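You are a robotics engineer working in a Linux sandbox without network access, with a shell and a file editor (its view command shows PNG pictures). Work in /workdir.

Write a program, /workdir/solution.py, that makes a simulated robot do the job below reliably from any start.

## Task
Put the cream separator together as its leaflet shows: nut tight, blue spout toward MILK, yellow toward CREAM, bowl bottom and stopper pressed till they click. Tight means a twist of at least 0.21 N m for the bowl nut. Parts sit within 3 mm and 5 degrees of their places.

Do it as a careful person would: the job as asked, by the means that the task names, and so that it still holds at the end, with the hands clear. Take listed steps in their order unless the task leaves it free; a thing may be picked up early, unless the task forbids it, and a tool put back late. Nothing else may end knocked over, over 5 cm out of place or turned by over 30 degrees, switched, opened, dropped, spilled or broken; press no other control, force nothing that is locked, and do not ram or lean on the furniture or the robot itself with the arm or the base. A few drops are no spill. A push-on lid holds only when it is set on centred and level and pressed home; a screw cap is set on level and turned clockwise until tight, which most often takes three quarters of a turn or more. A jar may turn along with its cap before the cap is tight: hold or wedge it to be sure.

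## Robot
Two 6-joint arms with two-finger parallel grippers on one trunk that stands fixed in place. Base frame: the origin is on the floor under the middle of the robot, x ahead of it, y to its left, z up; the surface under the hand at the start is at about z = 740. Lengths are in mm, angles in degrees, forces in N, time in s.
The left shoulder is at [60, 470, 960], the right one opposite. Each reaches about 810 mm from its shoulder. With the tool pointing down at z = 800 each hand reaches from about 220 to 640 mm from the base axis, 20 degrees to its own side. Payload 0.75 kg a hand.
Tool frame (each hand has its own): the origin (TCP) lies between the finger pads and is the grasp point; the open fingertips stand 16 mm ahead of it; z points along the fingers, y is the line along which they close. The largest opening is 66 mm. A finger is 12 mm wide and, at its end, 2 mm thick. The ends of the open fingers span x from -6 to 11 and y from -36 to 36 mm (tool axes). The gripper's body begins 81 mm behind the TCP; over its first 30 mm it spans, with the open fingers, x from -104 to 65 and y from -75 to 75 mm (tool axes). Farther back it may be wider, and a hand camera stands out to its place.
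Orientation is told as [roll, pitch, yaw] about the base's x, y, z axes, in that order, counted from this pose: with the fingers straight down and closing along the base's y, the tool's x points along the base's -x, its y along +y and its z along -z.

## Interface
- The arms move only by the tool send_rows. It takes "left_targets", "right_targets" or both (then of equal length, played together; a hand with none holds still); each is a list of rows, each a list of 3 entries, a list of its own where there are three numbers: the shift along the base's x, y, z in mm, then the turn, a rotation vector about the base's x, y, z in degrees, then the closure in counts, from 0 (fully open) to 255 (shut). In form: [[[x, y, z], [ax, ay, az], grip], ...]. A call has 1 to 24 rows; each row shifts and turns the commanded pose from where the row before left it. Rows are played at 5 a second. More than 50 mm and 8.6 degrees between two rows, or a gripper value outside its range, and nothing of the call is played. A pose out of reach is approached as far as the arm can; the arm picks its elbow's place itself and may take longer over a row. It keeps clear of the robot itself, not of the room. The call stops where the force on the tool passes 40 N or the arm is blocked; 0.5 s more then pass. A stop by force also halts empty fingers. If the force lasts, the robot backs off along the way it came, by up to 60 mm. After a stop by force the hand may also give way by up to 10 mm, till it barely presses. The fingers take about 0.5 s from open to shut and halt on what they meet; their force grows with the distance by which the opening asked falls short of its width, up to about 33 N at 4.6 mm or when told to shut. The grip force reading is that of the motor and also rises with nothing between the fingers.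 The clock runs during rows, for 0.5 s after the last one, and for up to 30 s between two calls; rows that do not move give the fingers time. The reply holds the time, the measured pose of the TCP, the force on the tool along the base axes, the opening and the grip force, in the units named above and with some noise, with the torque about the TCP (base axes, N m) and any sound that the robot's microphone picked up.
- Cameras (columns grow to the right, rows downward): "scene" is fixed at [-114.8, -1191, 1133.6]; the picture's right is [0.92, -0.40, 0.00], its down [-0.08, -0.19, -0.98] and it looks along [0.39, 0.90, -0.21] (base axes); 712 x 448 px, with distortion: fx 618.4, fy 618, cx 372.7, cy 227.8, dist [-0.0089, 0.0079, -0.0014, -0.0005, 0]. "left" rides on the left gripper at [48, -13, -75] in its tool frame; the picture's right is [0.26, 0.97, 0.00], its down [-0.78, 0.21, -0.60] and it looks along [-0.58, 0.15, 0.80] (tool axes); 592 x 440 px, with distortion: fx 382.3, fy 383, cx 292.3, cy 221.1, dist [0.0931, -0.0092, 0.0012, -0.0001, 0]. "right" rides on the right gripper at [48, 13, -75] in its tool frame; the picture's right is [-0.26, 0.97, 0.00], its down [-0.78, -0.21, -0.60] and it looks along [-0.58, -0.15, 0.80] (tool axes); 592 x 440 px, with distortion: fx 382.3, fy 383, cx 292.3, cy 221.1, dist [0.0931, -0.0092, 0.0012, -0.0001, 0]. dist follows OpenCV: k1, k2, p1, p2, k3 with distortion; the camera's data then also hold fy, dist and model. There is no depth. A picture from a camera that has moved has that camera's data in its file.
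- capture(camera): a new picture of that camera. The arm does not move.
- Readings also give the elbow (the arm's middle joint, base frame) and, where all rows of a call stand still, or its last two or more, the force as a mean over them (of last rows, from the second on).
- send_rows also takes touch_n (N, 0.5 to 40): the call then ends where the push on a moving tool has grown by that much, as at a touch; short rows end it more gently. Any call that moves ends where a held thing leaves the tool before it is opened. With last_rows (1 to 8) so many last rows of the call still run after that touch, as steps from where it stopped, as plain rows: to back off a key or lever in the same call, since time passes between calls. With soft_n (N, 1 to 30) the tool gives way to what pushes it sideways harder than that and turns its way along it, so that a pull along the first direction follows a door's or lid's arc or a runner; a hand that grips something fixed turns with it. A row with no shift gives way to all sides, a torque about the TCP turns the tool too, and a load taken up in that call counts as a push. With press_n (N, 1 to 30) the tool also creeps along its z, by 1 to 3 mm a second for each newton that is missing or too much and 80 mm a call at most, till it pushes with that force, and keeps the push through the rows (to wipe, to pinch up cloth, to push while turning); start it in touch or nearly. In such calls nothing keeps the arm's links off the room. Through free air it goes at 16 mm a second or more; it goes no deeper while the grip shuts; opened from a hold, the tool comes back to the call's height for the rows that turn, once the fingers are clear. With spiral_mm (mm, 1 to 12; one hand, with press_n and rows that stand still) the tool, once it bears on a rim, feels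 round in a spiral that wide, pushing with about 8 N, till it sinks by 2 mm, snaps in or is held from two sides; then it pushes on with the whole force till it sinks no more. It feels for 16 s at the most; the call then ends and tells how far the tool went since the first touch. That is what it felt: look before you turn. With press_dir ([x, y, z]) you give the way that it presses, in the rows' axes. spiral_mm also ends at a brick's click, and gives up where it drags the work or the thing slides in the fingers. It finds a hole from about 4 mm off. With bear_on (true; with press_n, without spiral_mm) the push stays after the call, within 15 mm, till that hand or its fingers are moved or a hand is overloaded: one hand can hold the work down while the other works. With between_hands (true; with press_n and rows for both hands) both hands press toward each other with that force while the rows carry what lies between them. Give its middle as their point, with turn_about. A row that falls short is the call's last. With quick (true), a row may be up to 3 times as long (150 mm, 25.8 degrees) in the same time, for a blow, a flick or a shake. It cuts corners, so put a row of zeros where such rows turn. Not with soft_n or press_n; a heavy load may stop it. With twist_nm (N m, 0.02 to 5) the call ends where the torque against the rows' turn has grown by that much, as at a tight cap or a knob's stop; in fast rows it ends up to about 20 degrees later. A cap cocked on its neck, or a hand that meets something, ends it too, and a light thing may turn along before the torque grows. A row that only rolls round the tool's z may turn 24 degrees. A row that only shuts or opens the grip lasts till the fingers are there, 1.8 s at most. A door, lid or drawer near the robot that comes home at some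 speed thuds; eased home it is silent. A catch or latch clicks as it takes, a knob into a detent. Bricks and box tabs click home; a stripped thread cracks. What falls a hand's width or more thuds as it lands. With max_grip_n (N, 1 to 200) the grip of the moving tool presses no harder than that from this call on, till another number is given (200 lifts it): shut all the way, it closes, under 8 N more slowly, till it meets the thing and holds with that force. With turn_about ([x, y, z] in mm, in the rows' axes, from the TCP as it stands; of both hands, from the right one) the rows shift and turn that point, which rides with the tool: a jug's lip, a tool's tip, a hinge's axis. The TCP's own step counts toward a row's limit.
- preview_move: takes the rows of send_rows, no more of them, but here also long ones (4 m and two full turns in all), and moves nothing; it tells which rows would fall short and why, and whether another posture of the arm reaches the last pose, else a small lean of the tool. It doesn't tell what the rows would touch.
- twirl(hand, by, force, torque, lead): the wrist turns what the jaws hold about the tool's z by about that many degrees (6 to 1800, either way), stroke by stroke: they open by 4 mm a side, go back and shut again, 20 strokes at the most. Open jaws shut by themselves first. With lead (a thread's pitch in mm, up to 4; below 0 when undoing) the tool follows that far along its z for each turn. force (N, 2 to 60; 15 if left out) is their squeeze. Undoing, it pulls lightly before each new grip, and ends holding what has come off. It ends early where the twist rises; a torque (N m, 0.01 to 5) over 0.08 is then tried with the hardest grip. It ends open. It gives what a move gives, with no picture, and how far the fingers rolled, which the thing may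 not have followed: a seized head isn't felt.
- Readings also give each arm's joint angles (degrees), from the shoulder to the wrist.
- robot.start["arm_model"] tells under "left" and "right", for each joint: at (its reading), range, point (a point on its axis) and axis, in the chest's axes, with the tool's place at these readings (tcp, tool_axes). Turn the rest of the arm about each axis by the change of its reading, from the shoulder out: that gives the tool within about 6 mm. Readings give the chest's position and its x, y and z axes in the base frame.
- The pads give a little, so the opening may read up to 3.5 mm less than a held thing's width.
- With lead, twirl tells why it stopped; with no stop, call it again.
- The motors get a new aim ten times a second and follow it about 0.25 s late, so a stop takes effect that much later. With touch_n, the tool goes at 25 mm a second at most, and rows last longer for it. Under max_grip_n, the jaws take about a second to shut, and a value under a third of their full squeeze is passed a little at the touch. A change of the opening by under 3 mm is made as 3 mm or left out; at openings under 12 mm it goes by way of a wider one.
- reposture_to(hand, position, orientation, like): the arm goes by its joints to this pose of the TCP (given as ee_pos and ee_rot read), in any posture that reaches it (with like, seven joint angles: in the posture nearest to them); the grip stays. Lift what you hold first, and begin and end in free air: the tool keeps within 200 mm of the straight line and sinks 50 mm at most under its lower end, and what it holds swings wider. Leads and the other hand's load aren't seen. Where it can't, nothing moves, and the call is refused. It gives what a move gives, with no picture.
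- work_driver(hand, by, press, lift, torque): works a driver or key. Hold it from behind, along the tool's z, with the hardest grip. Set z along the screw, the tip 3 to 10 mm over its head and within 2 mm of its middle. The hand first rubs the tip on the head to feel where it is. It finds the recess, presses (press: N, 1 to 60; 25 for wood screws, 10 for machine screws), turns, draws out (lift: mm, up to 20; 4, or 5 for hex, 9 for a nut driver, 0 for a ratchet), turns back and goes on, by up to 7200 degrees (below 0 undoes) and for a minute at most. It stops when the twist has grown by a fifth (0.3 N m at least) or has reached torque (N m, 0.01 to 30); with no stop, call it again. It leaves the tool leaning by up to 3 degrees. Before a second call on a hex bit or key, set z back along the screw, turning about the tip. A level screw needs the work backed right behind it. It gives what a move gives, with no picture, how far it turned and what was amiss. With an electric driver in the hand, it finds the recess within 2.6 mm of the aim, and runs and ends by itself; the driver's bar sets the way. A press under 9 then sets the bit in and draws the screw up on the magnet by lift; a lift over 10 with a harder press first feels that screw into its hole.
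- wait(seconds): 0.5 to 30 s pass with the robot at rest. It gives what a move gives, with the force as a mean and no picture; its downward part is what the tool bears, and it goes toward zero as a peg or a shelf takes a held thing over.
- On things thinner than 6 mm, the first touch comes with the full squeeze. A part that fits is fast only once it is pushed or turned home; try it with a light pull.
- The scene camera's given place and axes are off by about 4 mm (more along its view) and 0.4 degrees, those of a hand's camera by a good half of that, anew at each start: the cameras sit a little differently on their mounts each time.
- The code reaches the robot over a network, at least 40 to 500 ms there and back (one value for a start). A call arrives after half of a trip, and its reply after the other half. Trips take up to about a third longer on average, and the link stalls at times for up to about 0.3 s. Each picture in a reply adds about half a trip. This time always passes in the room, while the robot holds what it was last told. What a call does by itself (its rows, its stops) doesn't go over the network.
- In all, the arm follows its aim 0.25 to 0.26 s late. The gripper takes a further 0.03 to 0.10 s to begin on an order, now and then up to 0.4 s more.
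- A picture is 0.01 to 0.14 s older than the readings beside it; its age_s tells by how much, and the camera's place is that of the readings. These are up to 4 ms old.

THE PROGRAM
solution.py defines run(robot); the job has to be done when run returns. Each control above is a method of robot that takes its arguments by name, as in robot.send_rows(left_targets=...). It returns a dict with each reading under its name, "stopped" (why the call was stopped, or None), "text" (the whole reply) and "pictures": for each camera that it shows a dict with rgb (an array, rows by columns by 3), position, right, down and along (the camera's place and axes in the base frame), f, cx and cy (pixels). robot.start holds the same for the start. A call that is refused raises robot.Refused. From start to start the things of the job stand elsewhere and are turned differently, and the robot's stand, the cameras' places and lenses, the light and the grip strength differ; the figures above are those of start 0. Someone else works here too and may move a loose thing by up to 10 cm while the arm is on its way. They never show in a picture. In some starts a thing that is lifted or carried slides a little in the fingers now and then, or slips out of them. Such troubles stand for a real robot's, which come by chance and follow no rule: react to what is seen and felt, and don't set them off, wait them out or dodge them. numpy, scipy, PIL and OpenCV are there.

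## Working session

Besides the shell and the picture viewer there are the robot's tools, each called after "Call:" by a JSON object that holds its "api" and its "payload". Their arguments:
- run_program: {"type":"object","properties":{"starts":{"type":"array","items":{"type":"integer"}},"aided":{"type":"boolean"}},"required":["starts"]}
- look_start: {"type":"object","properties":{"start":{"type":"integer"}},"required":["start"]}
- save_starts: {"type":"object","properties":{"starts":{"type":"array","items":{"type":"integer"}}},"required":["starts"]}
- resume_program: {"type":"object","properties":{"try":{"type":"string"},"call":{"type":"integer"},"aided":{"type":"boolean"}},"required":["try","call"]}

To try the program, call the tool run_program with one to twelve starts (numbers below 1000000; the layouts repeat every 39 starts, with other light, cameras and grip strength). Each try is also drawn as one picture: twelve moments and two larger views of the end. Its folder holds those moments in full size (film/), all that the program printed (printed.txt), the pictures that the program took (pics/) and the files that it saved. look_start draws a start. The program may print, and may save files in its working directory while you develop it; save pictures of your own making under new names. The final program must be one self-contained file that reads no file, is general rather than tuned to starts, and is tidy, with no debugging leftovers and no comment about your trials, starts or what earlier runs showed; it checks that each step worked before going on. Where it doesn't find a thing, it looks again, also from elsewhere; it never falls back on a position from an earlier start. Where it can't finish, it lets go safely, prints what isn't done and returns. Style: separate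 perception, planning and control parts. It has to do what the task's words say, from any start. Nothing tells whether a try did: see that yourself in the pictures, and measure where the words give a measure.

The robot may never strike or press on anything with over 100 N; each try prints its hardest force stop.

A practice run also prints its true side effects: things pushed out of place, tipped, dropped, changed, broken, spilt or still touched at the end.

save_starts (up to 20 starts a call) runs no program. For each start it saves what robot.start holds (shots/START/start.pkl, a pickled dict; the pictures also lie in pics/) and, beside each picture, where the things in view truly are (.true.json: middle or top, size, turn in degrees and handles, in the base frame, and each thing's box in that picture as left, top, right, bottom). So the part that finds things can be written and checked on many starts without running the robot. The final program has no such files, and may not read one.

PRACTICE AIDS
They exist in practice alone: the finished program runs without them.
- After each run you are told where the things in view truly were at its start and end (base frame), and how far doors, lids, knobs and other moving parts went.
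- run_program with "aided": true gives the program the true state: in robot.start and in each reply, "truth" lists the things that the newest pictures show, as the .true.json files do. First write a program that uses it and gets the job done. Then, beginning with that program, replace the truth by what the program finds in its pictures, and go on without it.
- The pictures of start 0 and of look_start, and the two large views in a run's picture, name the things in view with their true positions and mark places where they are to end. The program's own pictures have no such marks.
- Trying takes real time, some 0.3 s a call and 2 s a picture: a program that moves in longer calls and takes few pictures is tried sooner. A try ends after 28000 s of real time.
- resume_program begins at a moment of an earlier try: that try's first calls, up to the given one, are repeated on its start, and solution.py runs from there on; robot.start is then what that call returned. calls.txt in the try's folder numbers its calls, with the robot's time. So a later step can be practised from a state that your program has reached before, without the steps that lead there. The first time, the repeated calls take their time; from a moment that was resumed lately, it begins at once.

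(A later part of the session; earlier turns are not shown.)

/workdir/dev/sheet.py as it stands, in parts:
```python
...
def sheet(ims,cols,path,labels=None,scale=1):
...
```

```bash
cd /workdir; cat dev/ba.py; cat dev/fing2.py; cat dev/sheet.py; cat shots/7/pics/000_scene.true.json | head -c 5000; ls runs/007_start39 pics
```

```text
import sys; sys.path.insert(0,'dev')
from sheet import *; from geo import *; from prof import *
import json, scipy.sparse as sp
def masks(P):
    M={}
    for h in('left','right'):
        I=[e['pic']['rgb'].max(2) for e in P if e['cam']==h]
        if I: M[h]=cv2.dilate((np.percentile(I,80,axis=0)<75).astype(np.uint8),np.ones((9,9)))
    return M
def pts(c,O,PROF,M,step=3):
    out=[]
    for k,(n,o) in enumerate(O):
        Y0=(o-c.t)@c.R
        if Y0[2]<40 or Y0[2]>520: continue
        X,T,I=contour(PROF[n],c.t-o,max(step*Y0[2]/380,1.)); X=X+o
        ok=((X-c.t)@c.R)[:,2]>30; X,T,I=X[ok],T[ok],I[ok]
        uv=c.proj(X); ok=(uv>4).all(1)&(uv<[587,435]).all(1); X,T,I,uv=X[ok],T[ok],I[ok],uv[ok]
        ok=M[uv[:,1].astype(int),uv[:,0].astype(int)]==0
        for j,(m,p) in enumerate(O):
            if j!=k and ok.any() and np.linalg.norm(p-o)<300: ok[ok]&=~hidden(PROF[m],X[ok]-p,c.t-p)
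        X,T,I,uv=X[ok],T[ok],I[ok],uv[ok]
        if len(X)<10: continue
        d=c.proj(X+.1*T)-uv; d/=np.linalg.norm(d,axis=1)[:,None]; nr=d[:,::-1]*[1,-1]
        out.append((k,X,I,uv,nr))
    return out
def grad(c,X,nr):
    Y=(X-c.t)@c.R; g=np.c_[nr*c.f/Y[:,2:],-(nr*c.f*Y[:,:2]).sum(1)/Y[:,2]**2]
    return g@c.R.T
def coarse(c,O,PROF,M):
    A=pts(c,O,PROF,M*0,5); uv=np.vstack([a[3] for a in A]); nr=np.vstack([a[4] for a in A])
    g=cv2.GaussianBlur(c.img,(0,0),1.2); gx=cv2.Sobel(g,-1,1,0)/8; gy=cv2.Sobel(g,-1,0,1)/8
    E=[]
    for a in np.arange(8)*np.pi/8:
        e=np.linalg.norm(gx*np.cos(a)+gy*np.sin(a),axis=2); t=np.linalg.norm(-gx*np.sin(a)+gy*np.cos(a),axis=2)
        e=np.maximum(e-t,0); e=e/(e+4); e[M>0]=e.mean(); E.append(cv2.GaussianBlur(cv2.copyMakeBorder(e,60,60,60,60,0,value=float(e.mean())),(0,0),1.5))
    b=np.round(np.arctan2(nr[:,1],nr[:,0])/np.pi*8).astype(int)%8; S=0
    for (u,v),k in zip(uv.round().astype(int),b): S=S+E[k][v:v+121,u:u+121]
    v,u=np.unravel_index(S.argmax(),S.shape); return np.array([u-60,v-60])
def solve(C,Ms,O,PROF,w,sig,freeprof,freeobj,O0,P0):
    po={}; n=6*len(C); oo=n; n+=3*len(O)
    for k in PROF: po[k]=n; n+=2*len(PROF[k])
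    H=np.zeros((n,n)); g=np.zeros(n); rs=[]
    for ci,c in enumerate(C):
        for k,X,I,uv,nr in pts(c,O,PROF,Ms[ci]):
            off,st=measure(c,uv,nr,w,sig); G=grad(c,X,nr); nm=O[k][0]; m=len(PROF[nm])
            W=st/(1+(off/(sig*.4))**2); rs.append(off[st>.5])
            Jp=np.zeros((len(X),m,2)); gr=G[:,0]*np.cos(I[:,3])+G[:,1]*np.sin(I[:,3]); ar=np.arange(len(X))
            for col,ww in((0,1-I[:,2]),(1,I[:,2])):
                ii=I[:,col].astype(int); Jp[ar,ii,0]+=gr*ww; Jp[ar,ii,1]+=G[:,2]*ww
            J=np.c_[-G,-np.cross(X-c.t,G),G,Jp.reshape(len(X),-1)]
            ix=np.r_[6*ci:6*ci+6,oo+3*k:oo+3*k+3,po[nm]:po[nm]+2*m]
            H[np.ix_(ix,ix)]+=J.T@(J*W[:,None]); g[ix]+=J.T@(W*off)
    d=np.zeros(n); d[:oo]=np.tile([.05]*3+[2000]*3,len(C))
    for k,(nm,o) in enumerate(O):
        s=np.array([.01,.01,1e6] if nm in('base',) else [3,3,3] if nm=='ring' else [30,30,1e6])*(1 if freeobj else 1e6); d[oo+3*k:oo+3*k+3]=s; g[oo+3*k:oo+3*k+3]-=s*(o-O0[k][1])
    for k in PROF:
        s=np.full(PROF[k].shape,.5 if freeprof else 1e7); s[P0[k]==0]=1e7
        if k!='base': s[P0[k]==P0[k].max(0)]=1e7 if not freeprof else 100
        d[po[k]:po[k]+s.size]=s.ravel(); g[po[k]:po[k]+s.size]-=(s*(PROF[k]-P0[k])).ravel()*(1 if freeprof else 0)
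    for k in PROF:
        for a in range(len(P0[k])):
            for b in range(a):
                for ax in(0,1):
                    if P0[k][a,ax]==P0[k][b,ax]:
                        i,j=po[k]+2*a+ax,po[k]+2*b+ax; H[i,i]+=1e13;H[j,j]+=1e13;H[i,j]-=1e13;H[j,i]-=1e13
    x=np.linalg.solve(H+np.diag(d),g)
    for ci,c in enumerate(C): c.t=c.t+x[6*ci:6*ci+3]; c.R=rotv(x[6*ci+3:6*ci+6])@c.R
    for k in range(len(O)): O[k][1]=O[k][1]+x[oo+3*k:oo+3*k+3]
    for k in PROF:
        PROF[k]=PROF[k]+x[po[k]:po[k]+PROF[k].size].reshape(-1,2)
        for ax in(0,1):
            for v in set(P0[k][:,ax]): PROF[k][P0[k][:,ax]==v,ax]=PROF[k][P0[k][:,ax]==v,ax].mean()
    return np.median(np.abs(np.concatenate(rs)))
def draw(c,O,PROF,M,s=1,box=None):
    x0,y0,x1,y1=box or (0,0,592,440)
    im=cv2.resize(c.rgb[y0:y1,x0:x1],None,fx=s,fy=s,interpolation=cv2.INTER_CUBIC)
    for k,X,I,uv,nr in pts(c,O,PROF,M,4):
        for u,v in (uv+.5-[x0,y0])*s-.5: cv2.circle(im,(int(round(u)),int(round(v))),1 if s>2 else 0,(0,255,255),-1)
    return im[::-1,::-1]
if __name__=='__main__':
    L=pickle.load(open('runs/005_start7/log.pkl','rb'))['log']
    P=[e for e in L if e['kind']=='pic']; MM=masks(P)
    O=objects(json.load(open('shots/7/pics/000_scene.true.json'))['things'])+[['base',np.array([420,-100,740.])]]
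    O0=[[n,o.copy()] for n,o in O]; P0={k:v.copy() for k,v in PROF.items()}
    C=[Cam(e['pic']) for e in P]; Ms=[MM[e['cam']] for e in P]
    C=pickle.load(open('dev/ba7.pkl','rb'))[0]
    if 0: sh=np.array([coarse(c,O[:-1],PROF,M) for c,M in zip(C,Ms)]); print(sh.tolist())
    hand=np.array([e['cam'] for e in P])
    for i,c in enumerate([]):
        med=np.median(sh[hand==hand[i]],0); s=sh[i] if np.linalg.norm(sh[i]-med)<12 else med
        c.R=c.R@rotv([s[1]/382,-s[0]/382,0])
    for w,sig,fp in [(8,5,0)]*4+[(4,2.5,1)]*5+[(3,1.5,1)]*8:
        print(w,round(solve(C,Ms,O,PROF,w,sig,fp,1,O0,P0),3),end='; ')
    for k in PROF: print(k,PROF[k].round(1).tolist())
    print([(n,(o-p[1]).round(1).tolist()) for (n,o),p in zip(O,O0)])
    pickle.dump((C,Ms,O,PROF),open('dev/ba7.pkl','wb'))
    sheet([draw(C[i],O,PROF,Ms[i],2,(140,90,450,360)) for i in (7,9,14,15,21,27)],3,'pics/a.png')
import sys; sys.path.insert(0,'dev')
from sheet import *; from geo import *; from base0 import *
from scipy.optimize import least_squares
np.set_printoptions(precision=2,suppress=True,linewidth=220)
def nominal(h):
    s=1 if h=='right' else -1
    R=np.array([[-.256*s,.9667,0],[-.776,-.2055*s,-.596],[-.576,-.152*s,.803]]).T; u,_,v=np.linalg.svd(R); return np.array([48,13*s,-75.]),u@v
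L=pickle.load(open('runs/006_start7/log.pkl','rb'))['log']; P=[e for e in L if e['kind']=='pic']
sets=[]
for h in('right','left'):
    sets.append((h,[(Cam(e['pic']),e['state'][h+'_opening']) for e in P if e['cam']==h and 10<e['state'][h+'_opening']]))
for s in range(39):
    d=pickle.load(open(f'shots/{s}/start.pkl','rb'))
    for h in('right','left'): sets.append((h,[(Cam(d['pictures'][h]),66.)]))
# outer: A->C ; tip: A2->B ; inner B2->D
F=np.array([[20,31.7,-50],[6,1,16],[6,0,16],[-4,0,16],[-4,0,16],[-20,0,-45.]])
def fpts(F,w):
    X=[];T=[]
    for s in(1,-1):
        for a,b,n,lo,hi in((F[1],F[0],25,.03,.5),(F[2],F[3],8,.15,.85),(F[4],F[5],30,.05,.9)):
            t=np.linspace(lo,hi,n)[:,None]; X.append((a+t*(b-a)+[0,w/2,0])*[1,s,1]); T.append(np.tile((b-a)*[1,s,1]/np.linalg.norm(b-a),(n,1)))
    return np.vstack(X),np.vstack(T)
def setcam(c,h,x): t,R=nominal(h); c.t=t+x[:3]; c.R=rotv(x[3:]*D)@R
def obs(c,F,w,rng):
    X,T=fpts(F,w); uv=c.proj(X); d=c.proj(X+.1*T)-uv; d/=np.linalg.norm(d,axis=1)[:,None]; nr=d[:,::-1]*[1,-1]
    sg=np.r_[-np.ones(25),np.ones(38),np.ones(25),-np.ones(38)]; nr=nr*sg[:,None]
    o=np.arange(-rng-3,rng+3.1,.5); g=c.rgb.max(2).astype(np.float32); S=sample(cv2.GaussianBlur(g,(0,0),.7),uv[:,None]+o[None,:,None]*nr[:,None])
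    if np.median(S[:,0])>np.median(S[:,-1]): S=S[:,::-1]; nr=-nr
    G=(S[:,7:-5]-S[:,5:-7]); sc=G*np.exp(-(S[:,:-12]/70)**4); j=sc[:,1:-1].argmax(1)+1; i=np.arange(len(j)); a,b,e=G[i,j-1],G[i,j],G[i,j+1]
    off=o[j+6]+np.clip(.25*(a-e)/np.minimum(a-2*b+e,-1e-6),-.5,.5); ok=(sc[i,j]>10)&(uv>6).all(1)&(uv<[585,433]).all(1)
    return uv+off[:,None]*nr,nr,ok
xs=np.zeros((len(sets),6)); xs[0,:3]=[0,-3.4,-5]
for it,rng in enumerate((22,16,10,6,4,3,3)):
    OB=[]
    for (h,pics),x in zip(sets,xs):
        o=[]
        for c,w in pics: setcam(c,h,x); o.append(obs(c,F,w,rng))
        OB.append(o)
    def rs(k,x,F):
        h,pics=sets[k]; r=[]
        for (c,w),(uv,nr,ok) in zip(pics,OB[k]): setcam(c,h,x); r.append((((c.proj(fpts(F,w)[0])-uv)*nr).sum(1))[ok])
        return np.r_[np.concatenate(r),x/[3,3,3,.3,.3,.3]*.5]
    free=[(0,0),(0,1),(1,0),(1,1),(1,2),(2,0),(2,2),(3,0),(3,2),(4,0),(4,1),(5,0),(5,1),(2,1),(3,1)]
    F0=F.copy() if it==0 else F0
    for inner in range(3):
        n=6*len(sets); H=np.zeros((n+len(free),)*2); g=np.zeros(len(H)); allr=[]
        for k in range(len(sets)):
            r=rs(k,xs[k],F); J=[(rs(k,xs[k]+1e-3*np.eye(6)[i],F)-r)/1e-3 for i in range(6)]
            for ij in free: G=F.copy(); G[ij]+=1e-3; J.append((rs(k,xs[k],G)-r)/1e-3)
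            J=np.array(J).T; W=1/(1+(r/(rng*.15))**2); W[-6:]=1; ix=np.r_[6*k:6*k+6,n:len(H)]; H[np.ix_(ix,ix)]+=J.T@(J*W[:,None]); g[ix]-=J.T@(W*r); allr.append(r[:-6])
        for i,ij in enumerate(free): w=.02 if ij[0] in(0,5) else 3; H[n+i,n+i]+=w; g[n+i]-=w*(F[ij]-F0[ij])
        d=np.linalg.solve(H,g); xs+=d[:n].reshape(-1,6)
        for i,ij in enumerate(free): F[ij]+=d[n+i]
    print(rng,np.median(np.abs(np.concatenate(allr))),F.round(2).tolist())
print(xs[:2],xs[2+14:2+16]); print(xs[2::2].mean(0),xs[2::2].std(0),xs[3::2].mean(0),xs[3::2].std(0))
print([round(float(np.median(np.abs(r))),2) for r in allr])
ims=[]
for k,j in((0,0),(0,3),(1,2),(9,0)):
    h,pics=sets[k]; c,w=pics[j]; setcam(c,h,xs[k]); im=c.rgb.copy()
    for u,v in c.proj(fpts(F,w)[0]): cv2.circle(im,(int(round(u)),int(round(v))),1,(0,255,255),-1)
    ims.append(im)
sheet(ims,2,'pics/a.png')
import pickle,sys,numpy as np,cv2
def sheet(ims,cols,path,labels=None,scale=1):
    out=[]
    for i,im in enumerate(ims):
        im=np.ascontiguousarray(im)
        if scale!=1: im=cv2.resize(im,None,fx=scale,fy=scale,interpolation=cv2.INTER_AREA if scale<1 else cv2.INTER_CUBIC)
        if labels: cv2.putText(im,str(labels[i]),(3,16),0,.55,(0,255,0),2)
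        out.append(im)
    H=max(o.shape[0] for o in out);W=max(o.shape[1] for o in out)
    out=[cv2.copyMakeBorder(o,0,H-o.shape[0],0,W-o.shape[1],0) for o in out]
    while len(out)%cols: out.append(out[0]*0)
    cv2.imwrite(path,np.vstack([np.hstack(out[i:i+cols]) for i in range(0,len(out),cols)])[:,:,::-1])
{"time_s": 0.0, "things": [{"name": "rubber ring", "centre": [305.0, 159.0, 751.0], "size": [87.0, 87.0, 5.0], "yaw": -97.0, "tilt": 0, "foot_top_z": [749.0, 754.0], "box": [222, 213, 264, 233]}, {"name": "steel disc", "centre": [389.0, 23.0, 751.0], "size": [66.0, 66.0, 22.0], "yaw": 34.0, "tilt": 0, "foot_top_z": [740.0, 762.0], "box": [289, 232, 316, 253]}, {"name": "steel disc", "centre": [436.0, 121.0, 751.0], "size": [66.0, 66.0, 22.0], "yaw": -89.0, "tilt": 0, "foot_top_z": [740.0, 762.0], "box": [293, 209, 323, 228]}, {"name": "steel disc", "centre": [431.0, 274.0, 751.0], "size": [66.0, 66.0, 22.0], "yaw": -90.0, "tilt": 0, "foot_top_z": [740.0, 762.0], "box": [266, 186, 295, 202]}, {"name": "brass top disc", "centre": [556.0, 271.0, 751.0], "size": [66.0, 66.0, 22.0], "yaw": -93.0, "tilt": 0, "foot_top_z": [740.0, 762.0], "box": [316, 176, 341, 192]}, {"name": "bowl hood", "centre": [545.0, 144.0, 772.0], "size": [84.0, 84.0, 65.0], "yaw": -95.0, "tilt": 0, "foot_top_z": [740.0, 805.0], "box": [330, 177, 368, 215]}, {"name": "blue milk spout", "centre": [284.0, -279.0, 772.0], "size": [159.0, 110.0, 65.0], "yaw": 99.0, "tilt": 0, "foot_top_z": [740.0, 805.0], "box": [271, 284, 353, 359]}, {"name": "yellow cream spout", "centre": [430.0, -284.0, 766.0], "size": [159.0, 110.0, 53.0], "yaw": -90.0, "tilt": 0, "foot_top_z": [740.0, 793.0], "box": [362, 269, 435, 338]}, {"name": "float chamber", "centre": [412.0, -467.0, 759.0], "size": [110.0, 110.0, 39.0],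 "yaw": 177.0, "tilt": 0, "foot_top_z": [740.0, 779.0], "box": [419, 356, 501, 421]}, {"name": "orange float", "centre": [555.0, -245.0, 752.0], "size": [44.0, 44.0, 24.0], "yaw": 1.0, "tilt": 0, "foot_top_z": [740.0, 764.0], "box": [439, 274, 465, 294]}, {"name": "milk can", "centre": [601.0, -457.0, 779.0], "size": [130.0, 130.0, 78.0], "yaw": -135.0, "tilt": 0, "foot_top_z": [740.0, 818.0], "box": [518, 280, 611, 361]}, {"name": "bowl bottom", "centre": [279.0, 7.0, 786.0], "size": [86.0, 86.0, 92.0], "yaw": -86.0, "tilt": 0, "foot_top_z": [740.0, 832.0], "box": [231, 217, 277, 274]}, {"name": "bowl nut", "centre": [564.0, -22.0, 747.0], "size": [32.0, 32.0, 14.0], "yaw": 139.0, "tilt": 0, "foot_top_z": [740.0, 754.0], "box": [385, 225, 401, 239]}, {"name": "can stopper", "centre": [477.0, 7.0, 751.0], "size": [22.0, 22.0, 88.0], "yaw": -135.0, "tilt": 91, "foot_top_z": [739.0, 763.0]}, {"name": "ring rest", "centre": [305.0, 159.0, 744.0], "size": [104.0, 60.0, 9.0], "yaw": -97.0, "tilt": 0, "foot_top_z": [740.0, 749.0], "box": [225, 212, 263, 240]}, {"name": "stopper holder", "centre": [260.0, -100.0, 751.0], "size": [48.0, 48.0, 22.0], "yaw": -90.0, "tilt": 0, "foot_top_z": [740.0, 762.0], "box": [250, 274, 278, 299]}]}pics:
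a.png
b.png

runs/007_start39:
calls.txt
film
film.png
log.pkl
pics
printed.txt
solution.py
```

View /workdir/start0/pics/000_scene.png

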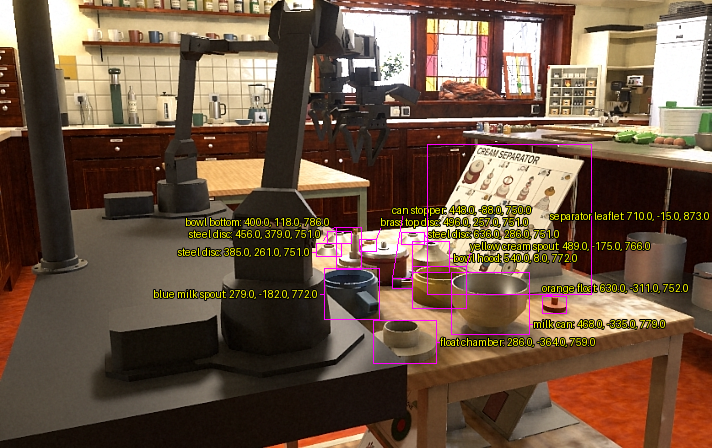

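```bash
cd /workdir; cat > dev/show.py <<'E'
import sys; sys.path.insert(0,'dev')
from sheet import *
L=pickle.load(open(sys.argv[1],'rb'))['log']
sheet([e['pic']['rgb'][::-1,::-1] for e in L],3,'pics/a.png',labels=[f"{i} {e['cam']}" for i,e in enumerate(L)],scale=0.8)
E
python dev/show.py runs/007_start44/log.pkl; python -c "
import pickle
L=pickle.load(open('runs/007_start44/log.pkl','rb'))
print({k:v for k,v in L['log'][0]['pic'].items() if k!='rgb'}); print(L['log'][0]['state']['text'])
print(L['start'].keys())"
```

```text
{'position': array([ 293. , -578.7, 1042.7]), 'right': array([ 0.8433,  0.5183, -0.1423]), 'down': array([ 0.5268, -0.745 ,  0.4092]), 'along': array([ 0.1061, -0.42  , -0.9013]), 'f': 382.3, 'cx': 292.3, 'cy': 221.1, 'fy': 383.0, 'dist': array([ 0.0931, -0.0092,  0.0012, -0.0001,  0.    ]), 'model': 'radial', 'age_s': 0.049}
time_s: 6.6
left_ee_pos: [322.1, 469.6, 1009.0]
left_ee_rot: [-0.8, -0.1, 0.0]
left_ft_force: [1.4, 0.3, 1.5]
left_wrist_torque: [0.02, 0.05, 0.02]
left_opening: 66.0
left_grasp_force: 0.1
left_joint angles: [-0.6, -17.5, 0.0, 118.1, 0.9, 79.3, -0.8]
left_elbow: [27.0, 469.9, 1264.1]
right_ee_pos: [299.0, -613.8, 959.9]
right_ee_rot: [-5.0, 13.8, -45.2]
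right_ft_force: [1.6, -1.9, -0.4]
right_wrist_torque: [0.09, 0.03, 0.01]
right_opening: 66.0
right_grasp_force: 0.1
right_joint angles: [-30.1, -1.9, 0.0, 113.1, -1.3, 83.4, 14.8]
right_elbow: [103.1, -494.8, 1261.9]
right joints allow a turn about the tool's z of: [160.0, -190.0]
chest position: [-0.2, 0.1, 960.1]
chest axes: [[1.0, 0.0, 0.0], [0.0, 1.0, 0.0], [0.0, 0.0, 1.0]]
dict_keys(['stopped', 'text', 'time_s', 'left_ee_pos', 'left_ee_rot', 'left_ft_force', 'left_wrist_torque', 'left_opening', 'left_grasp_force', 'left_joint angles', 'left_elbow', 'right_ee_pos', 'right_ee_rot', 'right_ft_force', 'right_wrist_torque', 'right_opening', 'right_grasp_force', 'right_joint angles', 'right_elbow', 'chest position', 'chest axes', 'truth', 'pictures', 'arm_model'])
```

View /workdir/pics/a.png

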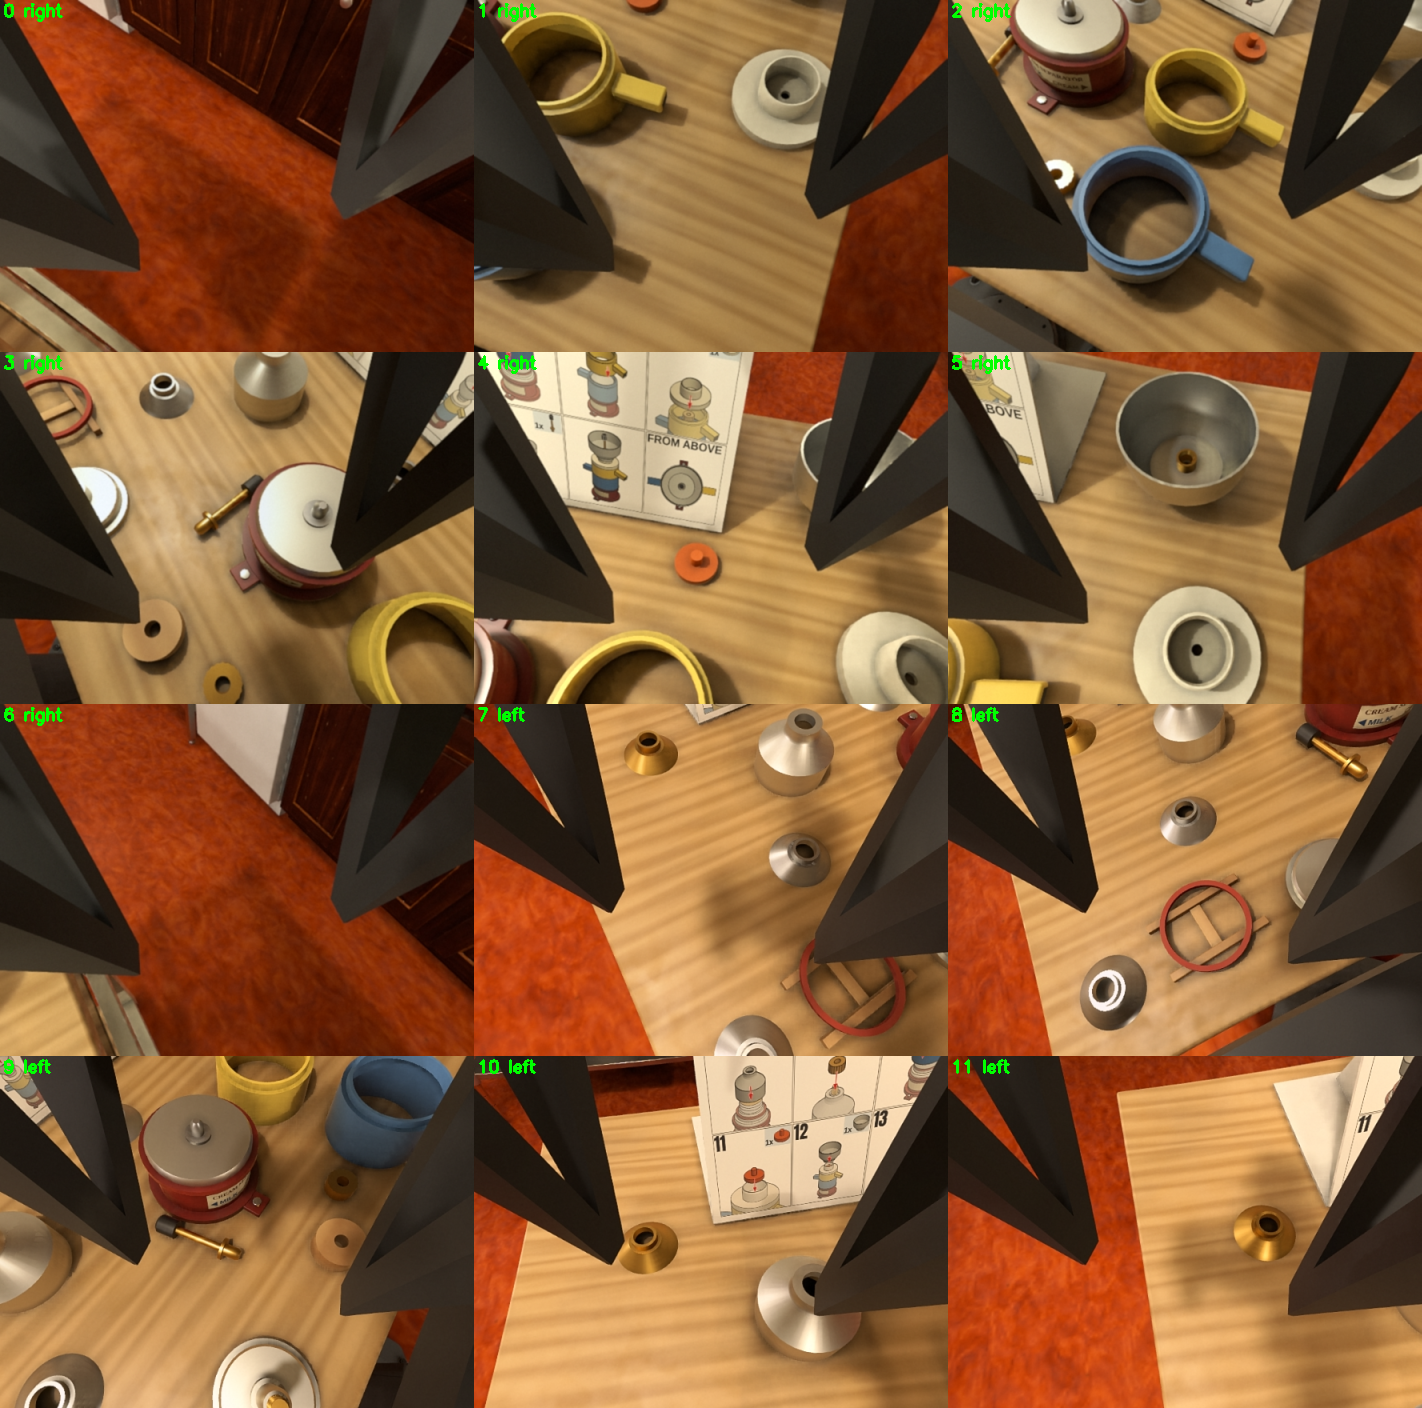

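```bash
cd /workdir; cat > dev/lay2.py <<'E'
import json,glob,numpy as np
np.set_printoptions(linewidth=250,suppress=True)
short={'rubber ring':'ring','steel disc':'d','brass top disc':'br','bowl hood':'hood','blue milk spout':'blue','yellow cream spout':'yel','float chamber':'cham','orange float':'flo','milk can':'can','bowl bottom':'bot','bowl nut':'nut','can stopper':'stp','stopper holder':'hold'}
for s in range(39):
    T={}
    for f in glob.glob(f'shots/{s}/pics/*.true.json'):
        for t in json.load(open(f))['things']:
            if t['name'] in short: T[(short[t['name']],int(t['centre'][0]),int(t['centre'][1]))]=1
    order=['hold','bot','ring','d','br','hood','nut','blue','yel','cham','flo','can','stp']
    print(s,' '.join(f"{n}{x},{y}" for n,x,y in sorted(T,key=lambda k:order.index(k[0]))))
E
python dev/lay2.py
```

```text
0 bot400,118 d456,379 d385,261 d636,286 br496,257 hood540,8 blue279,-182 yel489,-175 cham286,-364 flo630,-311 can468,-335 stp448,-88
1 hold260,-50 bot280,82 ring291,261 d389,78 d441,229 d450,368 br563,320 hood554,161 nut358,9 blue288,-218 yel474,-184 cham307,-399 flo581,-224 can624,-383 stp564,-46
2 hold260,-150 bot302,-56 ring309,154 d401,23 d561,125 d671,224 br452,188 hood519,-19 nut559,-161 blue280,-347 yel421,-337 cham425,-499 flo543,-414 can693,-481 stp280,-215
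3 hold260,-100 bot324,8 ring306,145 d559,-82 d288,297 d433,154 br494,264 hood613,191 nut476,-17 blue281,-239 yel431,-261 cham383,-438 flo578,-191 can646,-420 stp507,9
4 hold260,-100 bot288,61 ring272,205 d618,243 d439,-7 d402,134 br392,232 hood505,143 nut554,-165 blue274,-289 yel412,-251 cham358,-460 flo558,-245 can516,-444 stp336,-21
5 hold260,-50 bot253,98 ring272,225 d548,-48 d259,331 d392,187 br599,266 hood501,128 nut287,-117 blue290,-234 yel435,-216 cham500,-405 flo570,-209 can683,-358 stp378,18
6 hold260,-150 bot262,-11 ring263,143 d465,-23 d383,99 d420,228 br652,188 hood544,84 nut503,229 blue268,-342 yel509,-268 cham322,-511 flo555,-136 can545,-470 stp299,-142
7 hold260,-100 bot279,7 ring305,159 d389,23 d436,121 d431,274 br556,271 hood545,144 nut564,-22 blue284,-279 yel430,-284 cham412,-467 flo555,-245 can601,-457 stp477,7
8 hold310,-50 bot409,52 ring311,189 d617,-105 d456,192 d433,345 br523,283 hood583,117 nut618,327 blue307,-198 yel481,-219 cham342,-401 flo607,-287 can568,-439 stp613,16
9 hold260,-100 bot345,8 ring286,217 d490,14 d412,146 d507,287 br529,145 hood620,271 nut514,-178 blue290,-284 yel471,-292 cham298,-451 flo563,-94 can466,-479 stp249,-170
10 hold260,-100 bot283,34 ring303,154 d425,7 d530,33 d278,295 br413,252 hood539,167 nut341,-151 blue309,-274 yel496,-294 cham384,-456 flo556,-60 can617,-451 stp438,-200
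11 hold260,-200 bot376,-82 ring287,48 d519,-6 d392,49 d332,203 br639,115 hood464,159 nut541,-178 blue277,-376 yel425,-367 cham304,-566 flo534,-303 can491,-555 stp515,-123
12 hold260,-150 bot352,-46 ring296,105 d649,123 d437,145 d305,239 br563,195 hood509,-71 nut664,236 blue260,-300 yel417,-304 cham272,-495 flo553,-351 can512,-518 stp555,-237
13 hold260,0 bot284,98 ring280,289 d393,128 d404,241 d726,294 br488,368 hood516,179 nut385,325 blue323,-135 yel505,-171 cham324,-307 flo517,60 can480,-357 stp593,-51
14 hold310,-100 bot479,201 ring335,160 d472,82 d591,-22 d330,290 br653,257 hood596,90 nut387,-145 blue335,-285 yel516,-260 cham467,-492 flo605,-123 can668,-410 stp366,27
15 hold260,-100 bot270,38 ring273,182 d390,13 d502,169 d399,203 br624,193 hood521,57 nut490,-29 blue287,-324 yel445,-243 cham348,-508 flo583,-236 can680,-450 stp321,-85
16 hold310,-250 bot475,-101 ring343,-1 d601,-256 d467,85 d332,141 br592,125 hood582,-63 nut294,-133 blue362,-433 yel591,-429 cham327,-601 flo608,-166 can554,-607 stp338,-184
17 hold310,-200 bot324,-50 ring360,76 d484,-101 d475,49 d342,193 br593,190 hood589,57 nut496,124 blue339,-404 yel549,-314 cham457,-583 flo539,-444 can689,-565 stp595,-130
18 bot289,30 ring264,195 d518,-143 d459,147 d432,292 br584,304 hood581,188 nut342,-72 blue294,-231 yel469,-308 cham270,-419 flo393,59 can632,-432 stp539,-17
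19 hold260,-200 bot282,-62 ring277,113 d534,-1 d429,-12 d390,168 br491,-119 hood509,145 nut587,-154 blue311,-369 yel504,-314 cham335,-551 flo341,-157 can571,-557 stp419,-124
20 hold260,-300 bot291,-191 ring249,-30 d406,-189 d402,-55 d256,90 br439,69 hood613,13 nut546,-167 blue296,-459 yel473,-470 cham335,-631 flo566,-347 can493,-651 stp484,-390
21 hold260,-200 bot281,-77 ring280,118 d546,-81 d653,154 d395,-3 br429,-107 hood498,49 nut435,166 blue289,-370 yel430,-384 cham311,-540 flo542,-378 can614,-528 stp532,-262
22 hold260,-100 bot524,72 ring282,116 d402,24 d398,163 d353,286 br515,282 hood694,235 nut293,-29 blue296,-264 yel510,-284 cham320,-422 flo564,-130 can489,-462 stp533,-25
23 hold260,-100 bot301,13 ring271,172 d565,41 d396,180 d389,288 br656,230 hood523,169 nut550,-106 blue295,-290 yel457,-275 cham275,-477 flo569,-187 can607,-413 stp416,30
24 hold310,-50 bot303,69 ring322,226 d428,38 d589,-9 d593,130 br704,336 hood451,179 nut577,246 blue340,-234 yel506,-219 cham365,-411 flo631,-181 can642,-409 stp362,-81
25 hold310,-150 bot303,-21 ring338,104 d445,-24 d500,117 d476,225 br653,148 hood573,3 nut626,-94 blue342,-316 yel506,-317 cham390,-513 flo609,-167 can718,-465 stp537,-133
26 hold260,-100 bot296,34 ring294,184 d412,23 d507,98 d435,238 br531,226 hood646,204 nut298,-159 blue291,-297 yel442,-271 cham286,-493 flo557,-83 can609,-425 stp339,-80
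27 hold260,0 bot260,102 ring249,280 d533,-38 d393,220 d394,337 br605,349 hood532,226 nut384,76 blue271,-183 yel473,-179 cham317,-392 flo680,-296 can501,-342 stp471,99
28 hold260,-100 bot260,45 ring249,172 d378,-7 d412,188 d256,295 br598,279 hood521,121 nut665,187 blue280,-239 yel426,-298 cham318,-461 flo524,-44 can633,-443 stp394,94
29 hold260,-100 bot275,36 ring263,216 d546,-124 d392,26 d513,244 br630,239 hood400,179 nut491,-32 blue279,-279 yel448,-269 cham274,-454 flo555,-247 can612,-441 stp249,-150
30 hold260,-100 bot291,27 ring288,213 d457,17 d406,145 d446,256 br646,266 hood537,135 nut503,-168 blue279,-262 yel455,-307 cham365,-458 flo572,-279 can539,-454 stp579,-141
31 hold260,-100 bot291,38 ring268,177 d402,52 d405,189 d529,237 br277,303 hood500,6 nut346,-168 blue290,-284 yel450,-246 cham376,-457 flo570,-153 can605,-442 stp324,-17
32 hold310,-100 bot326,12 ring343,172 d570,-60 d454,104 d474,234 br648,212 hood576,67 nut466,19 blue340,-284 yel489,-266 cham392,-505 flo605,-218 can722,-433 stp379,-163
33 hold260,-150 bot359,-41 ring309,94 d522,90 d398,217 d258,233 br601,227 hood561,-193 nut467,-84 blue268,-356 yel408,-364 cham390,-537 flo554,-306 can586,-471 stp242,-226
34 hold310,-150 bot323,-44 ring319,103 d458,-27 d454,102 d566,233 br697,222 hood570,59 nut616,-93 blue324,-331 yel472,-307 cham399,-498 flo551,-81 can640,-499 stp577,-306
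35 hold260,-100 bot272,44 ring253,163 d403,-1 d382,95 d350,290 br492,275 hood522,121 nut525,-44 blue257,-293 yel391,-276 cham410,-456 flo549,-174 can627,-409 stp325,-74
36 hold260,-150 bot291,10 ring262,162 d412,-19 d404,115 d378,231 br496,168 hood544,3 nut543,-153 blue283,-292 yel471,-310 cham302,-473 flo519,-91 can524,-494 stp300,-103
37 hold310,-150 bot332,-10 ring334,126 d462,55 d581,-182 d362,247 br459,167 hood598,134 nut447,-41 blue340,-270 yel545,-311 cham358,-522 flo562,-87 can583,-477 stp475,-431
38 hold260,-50 bot314,50 ring267,207 d506,4 d384,176 d453,311 br602,251 hood534,133 nut349,-91 blue295,-213 yel493,-232 cham313,-393 flo661,-368 can501,-403 stp290,-66
```

```bash
cd /workdir; python - <<'E'
import json,glob,numpy as np
out=[]
for s in range(39):
    L=None;H=None
    for f in glob.glob(f'shots/{s}/pics/*.true.json'):
        for t in json.load(open(f))['things']:
            if 'leaflet' in t['name']: L=t
            if 'holder' in t['name']: H=t
    if L:
        b=np.array(L['centre'][:2])-[300,0]
        out.append(f"{s}:({b[0]:.0f},{b[1]:.0f}) yaw{L['yaw']:.0f} R{np.hypot(b[0]-60,b[1]+470):.0f} L{np.hypot(b[0]-60,b[1]-470):.0f} h{H['centre'][:2] if H else None}")
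print('\n'.join(out)); print(L)
E
```

```text
0:(410,-15) yaw-93 R574 L598 hNone
None
```

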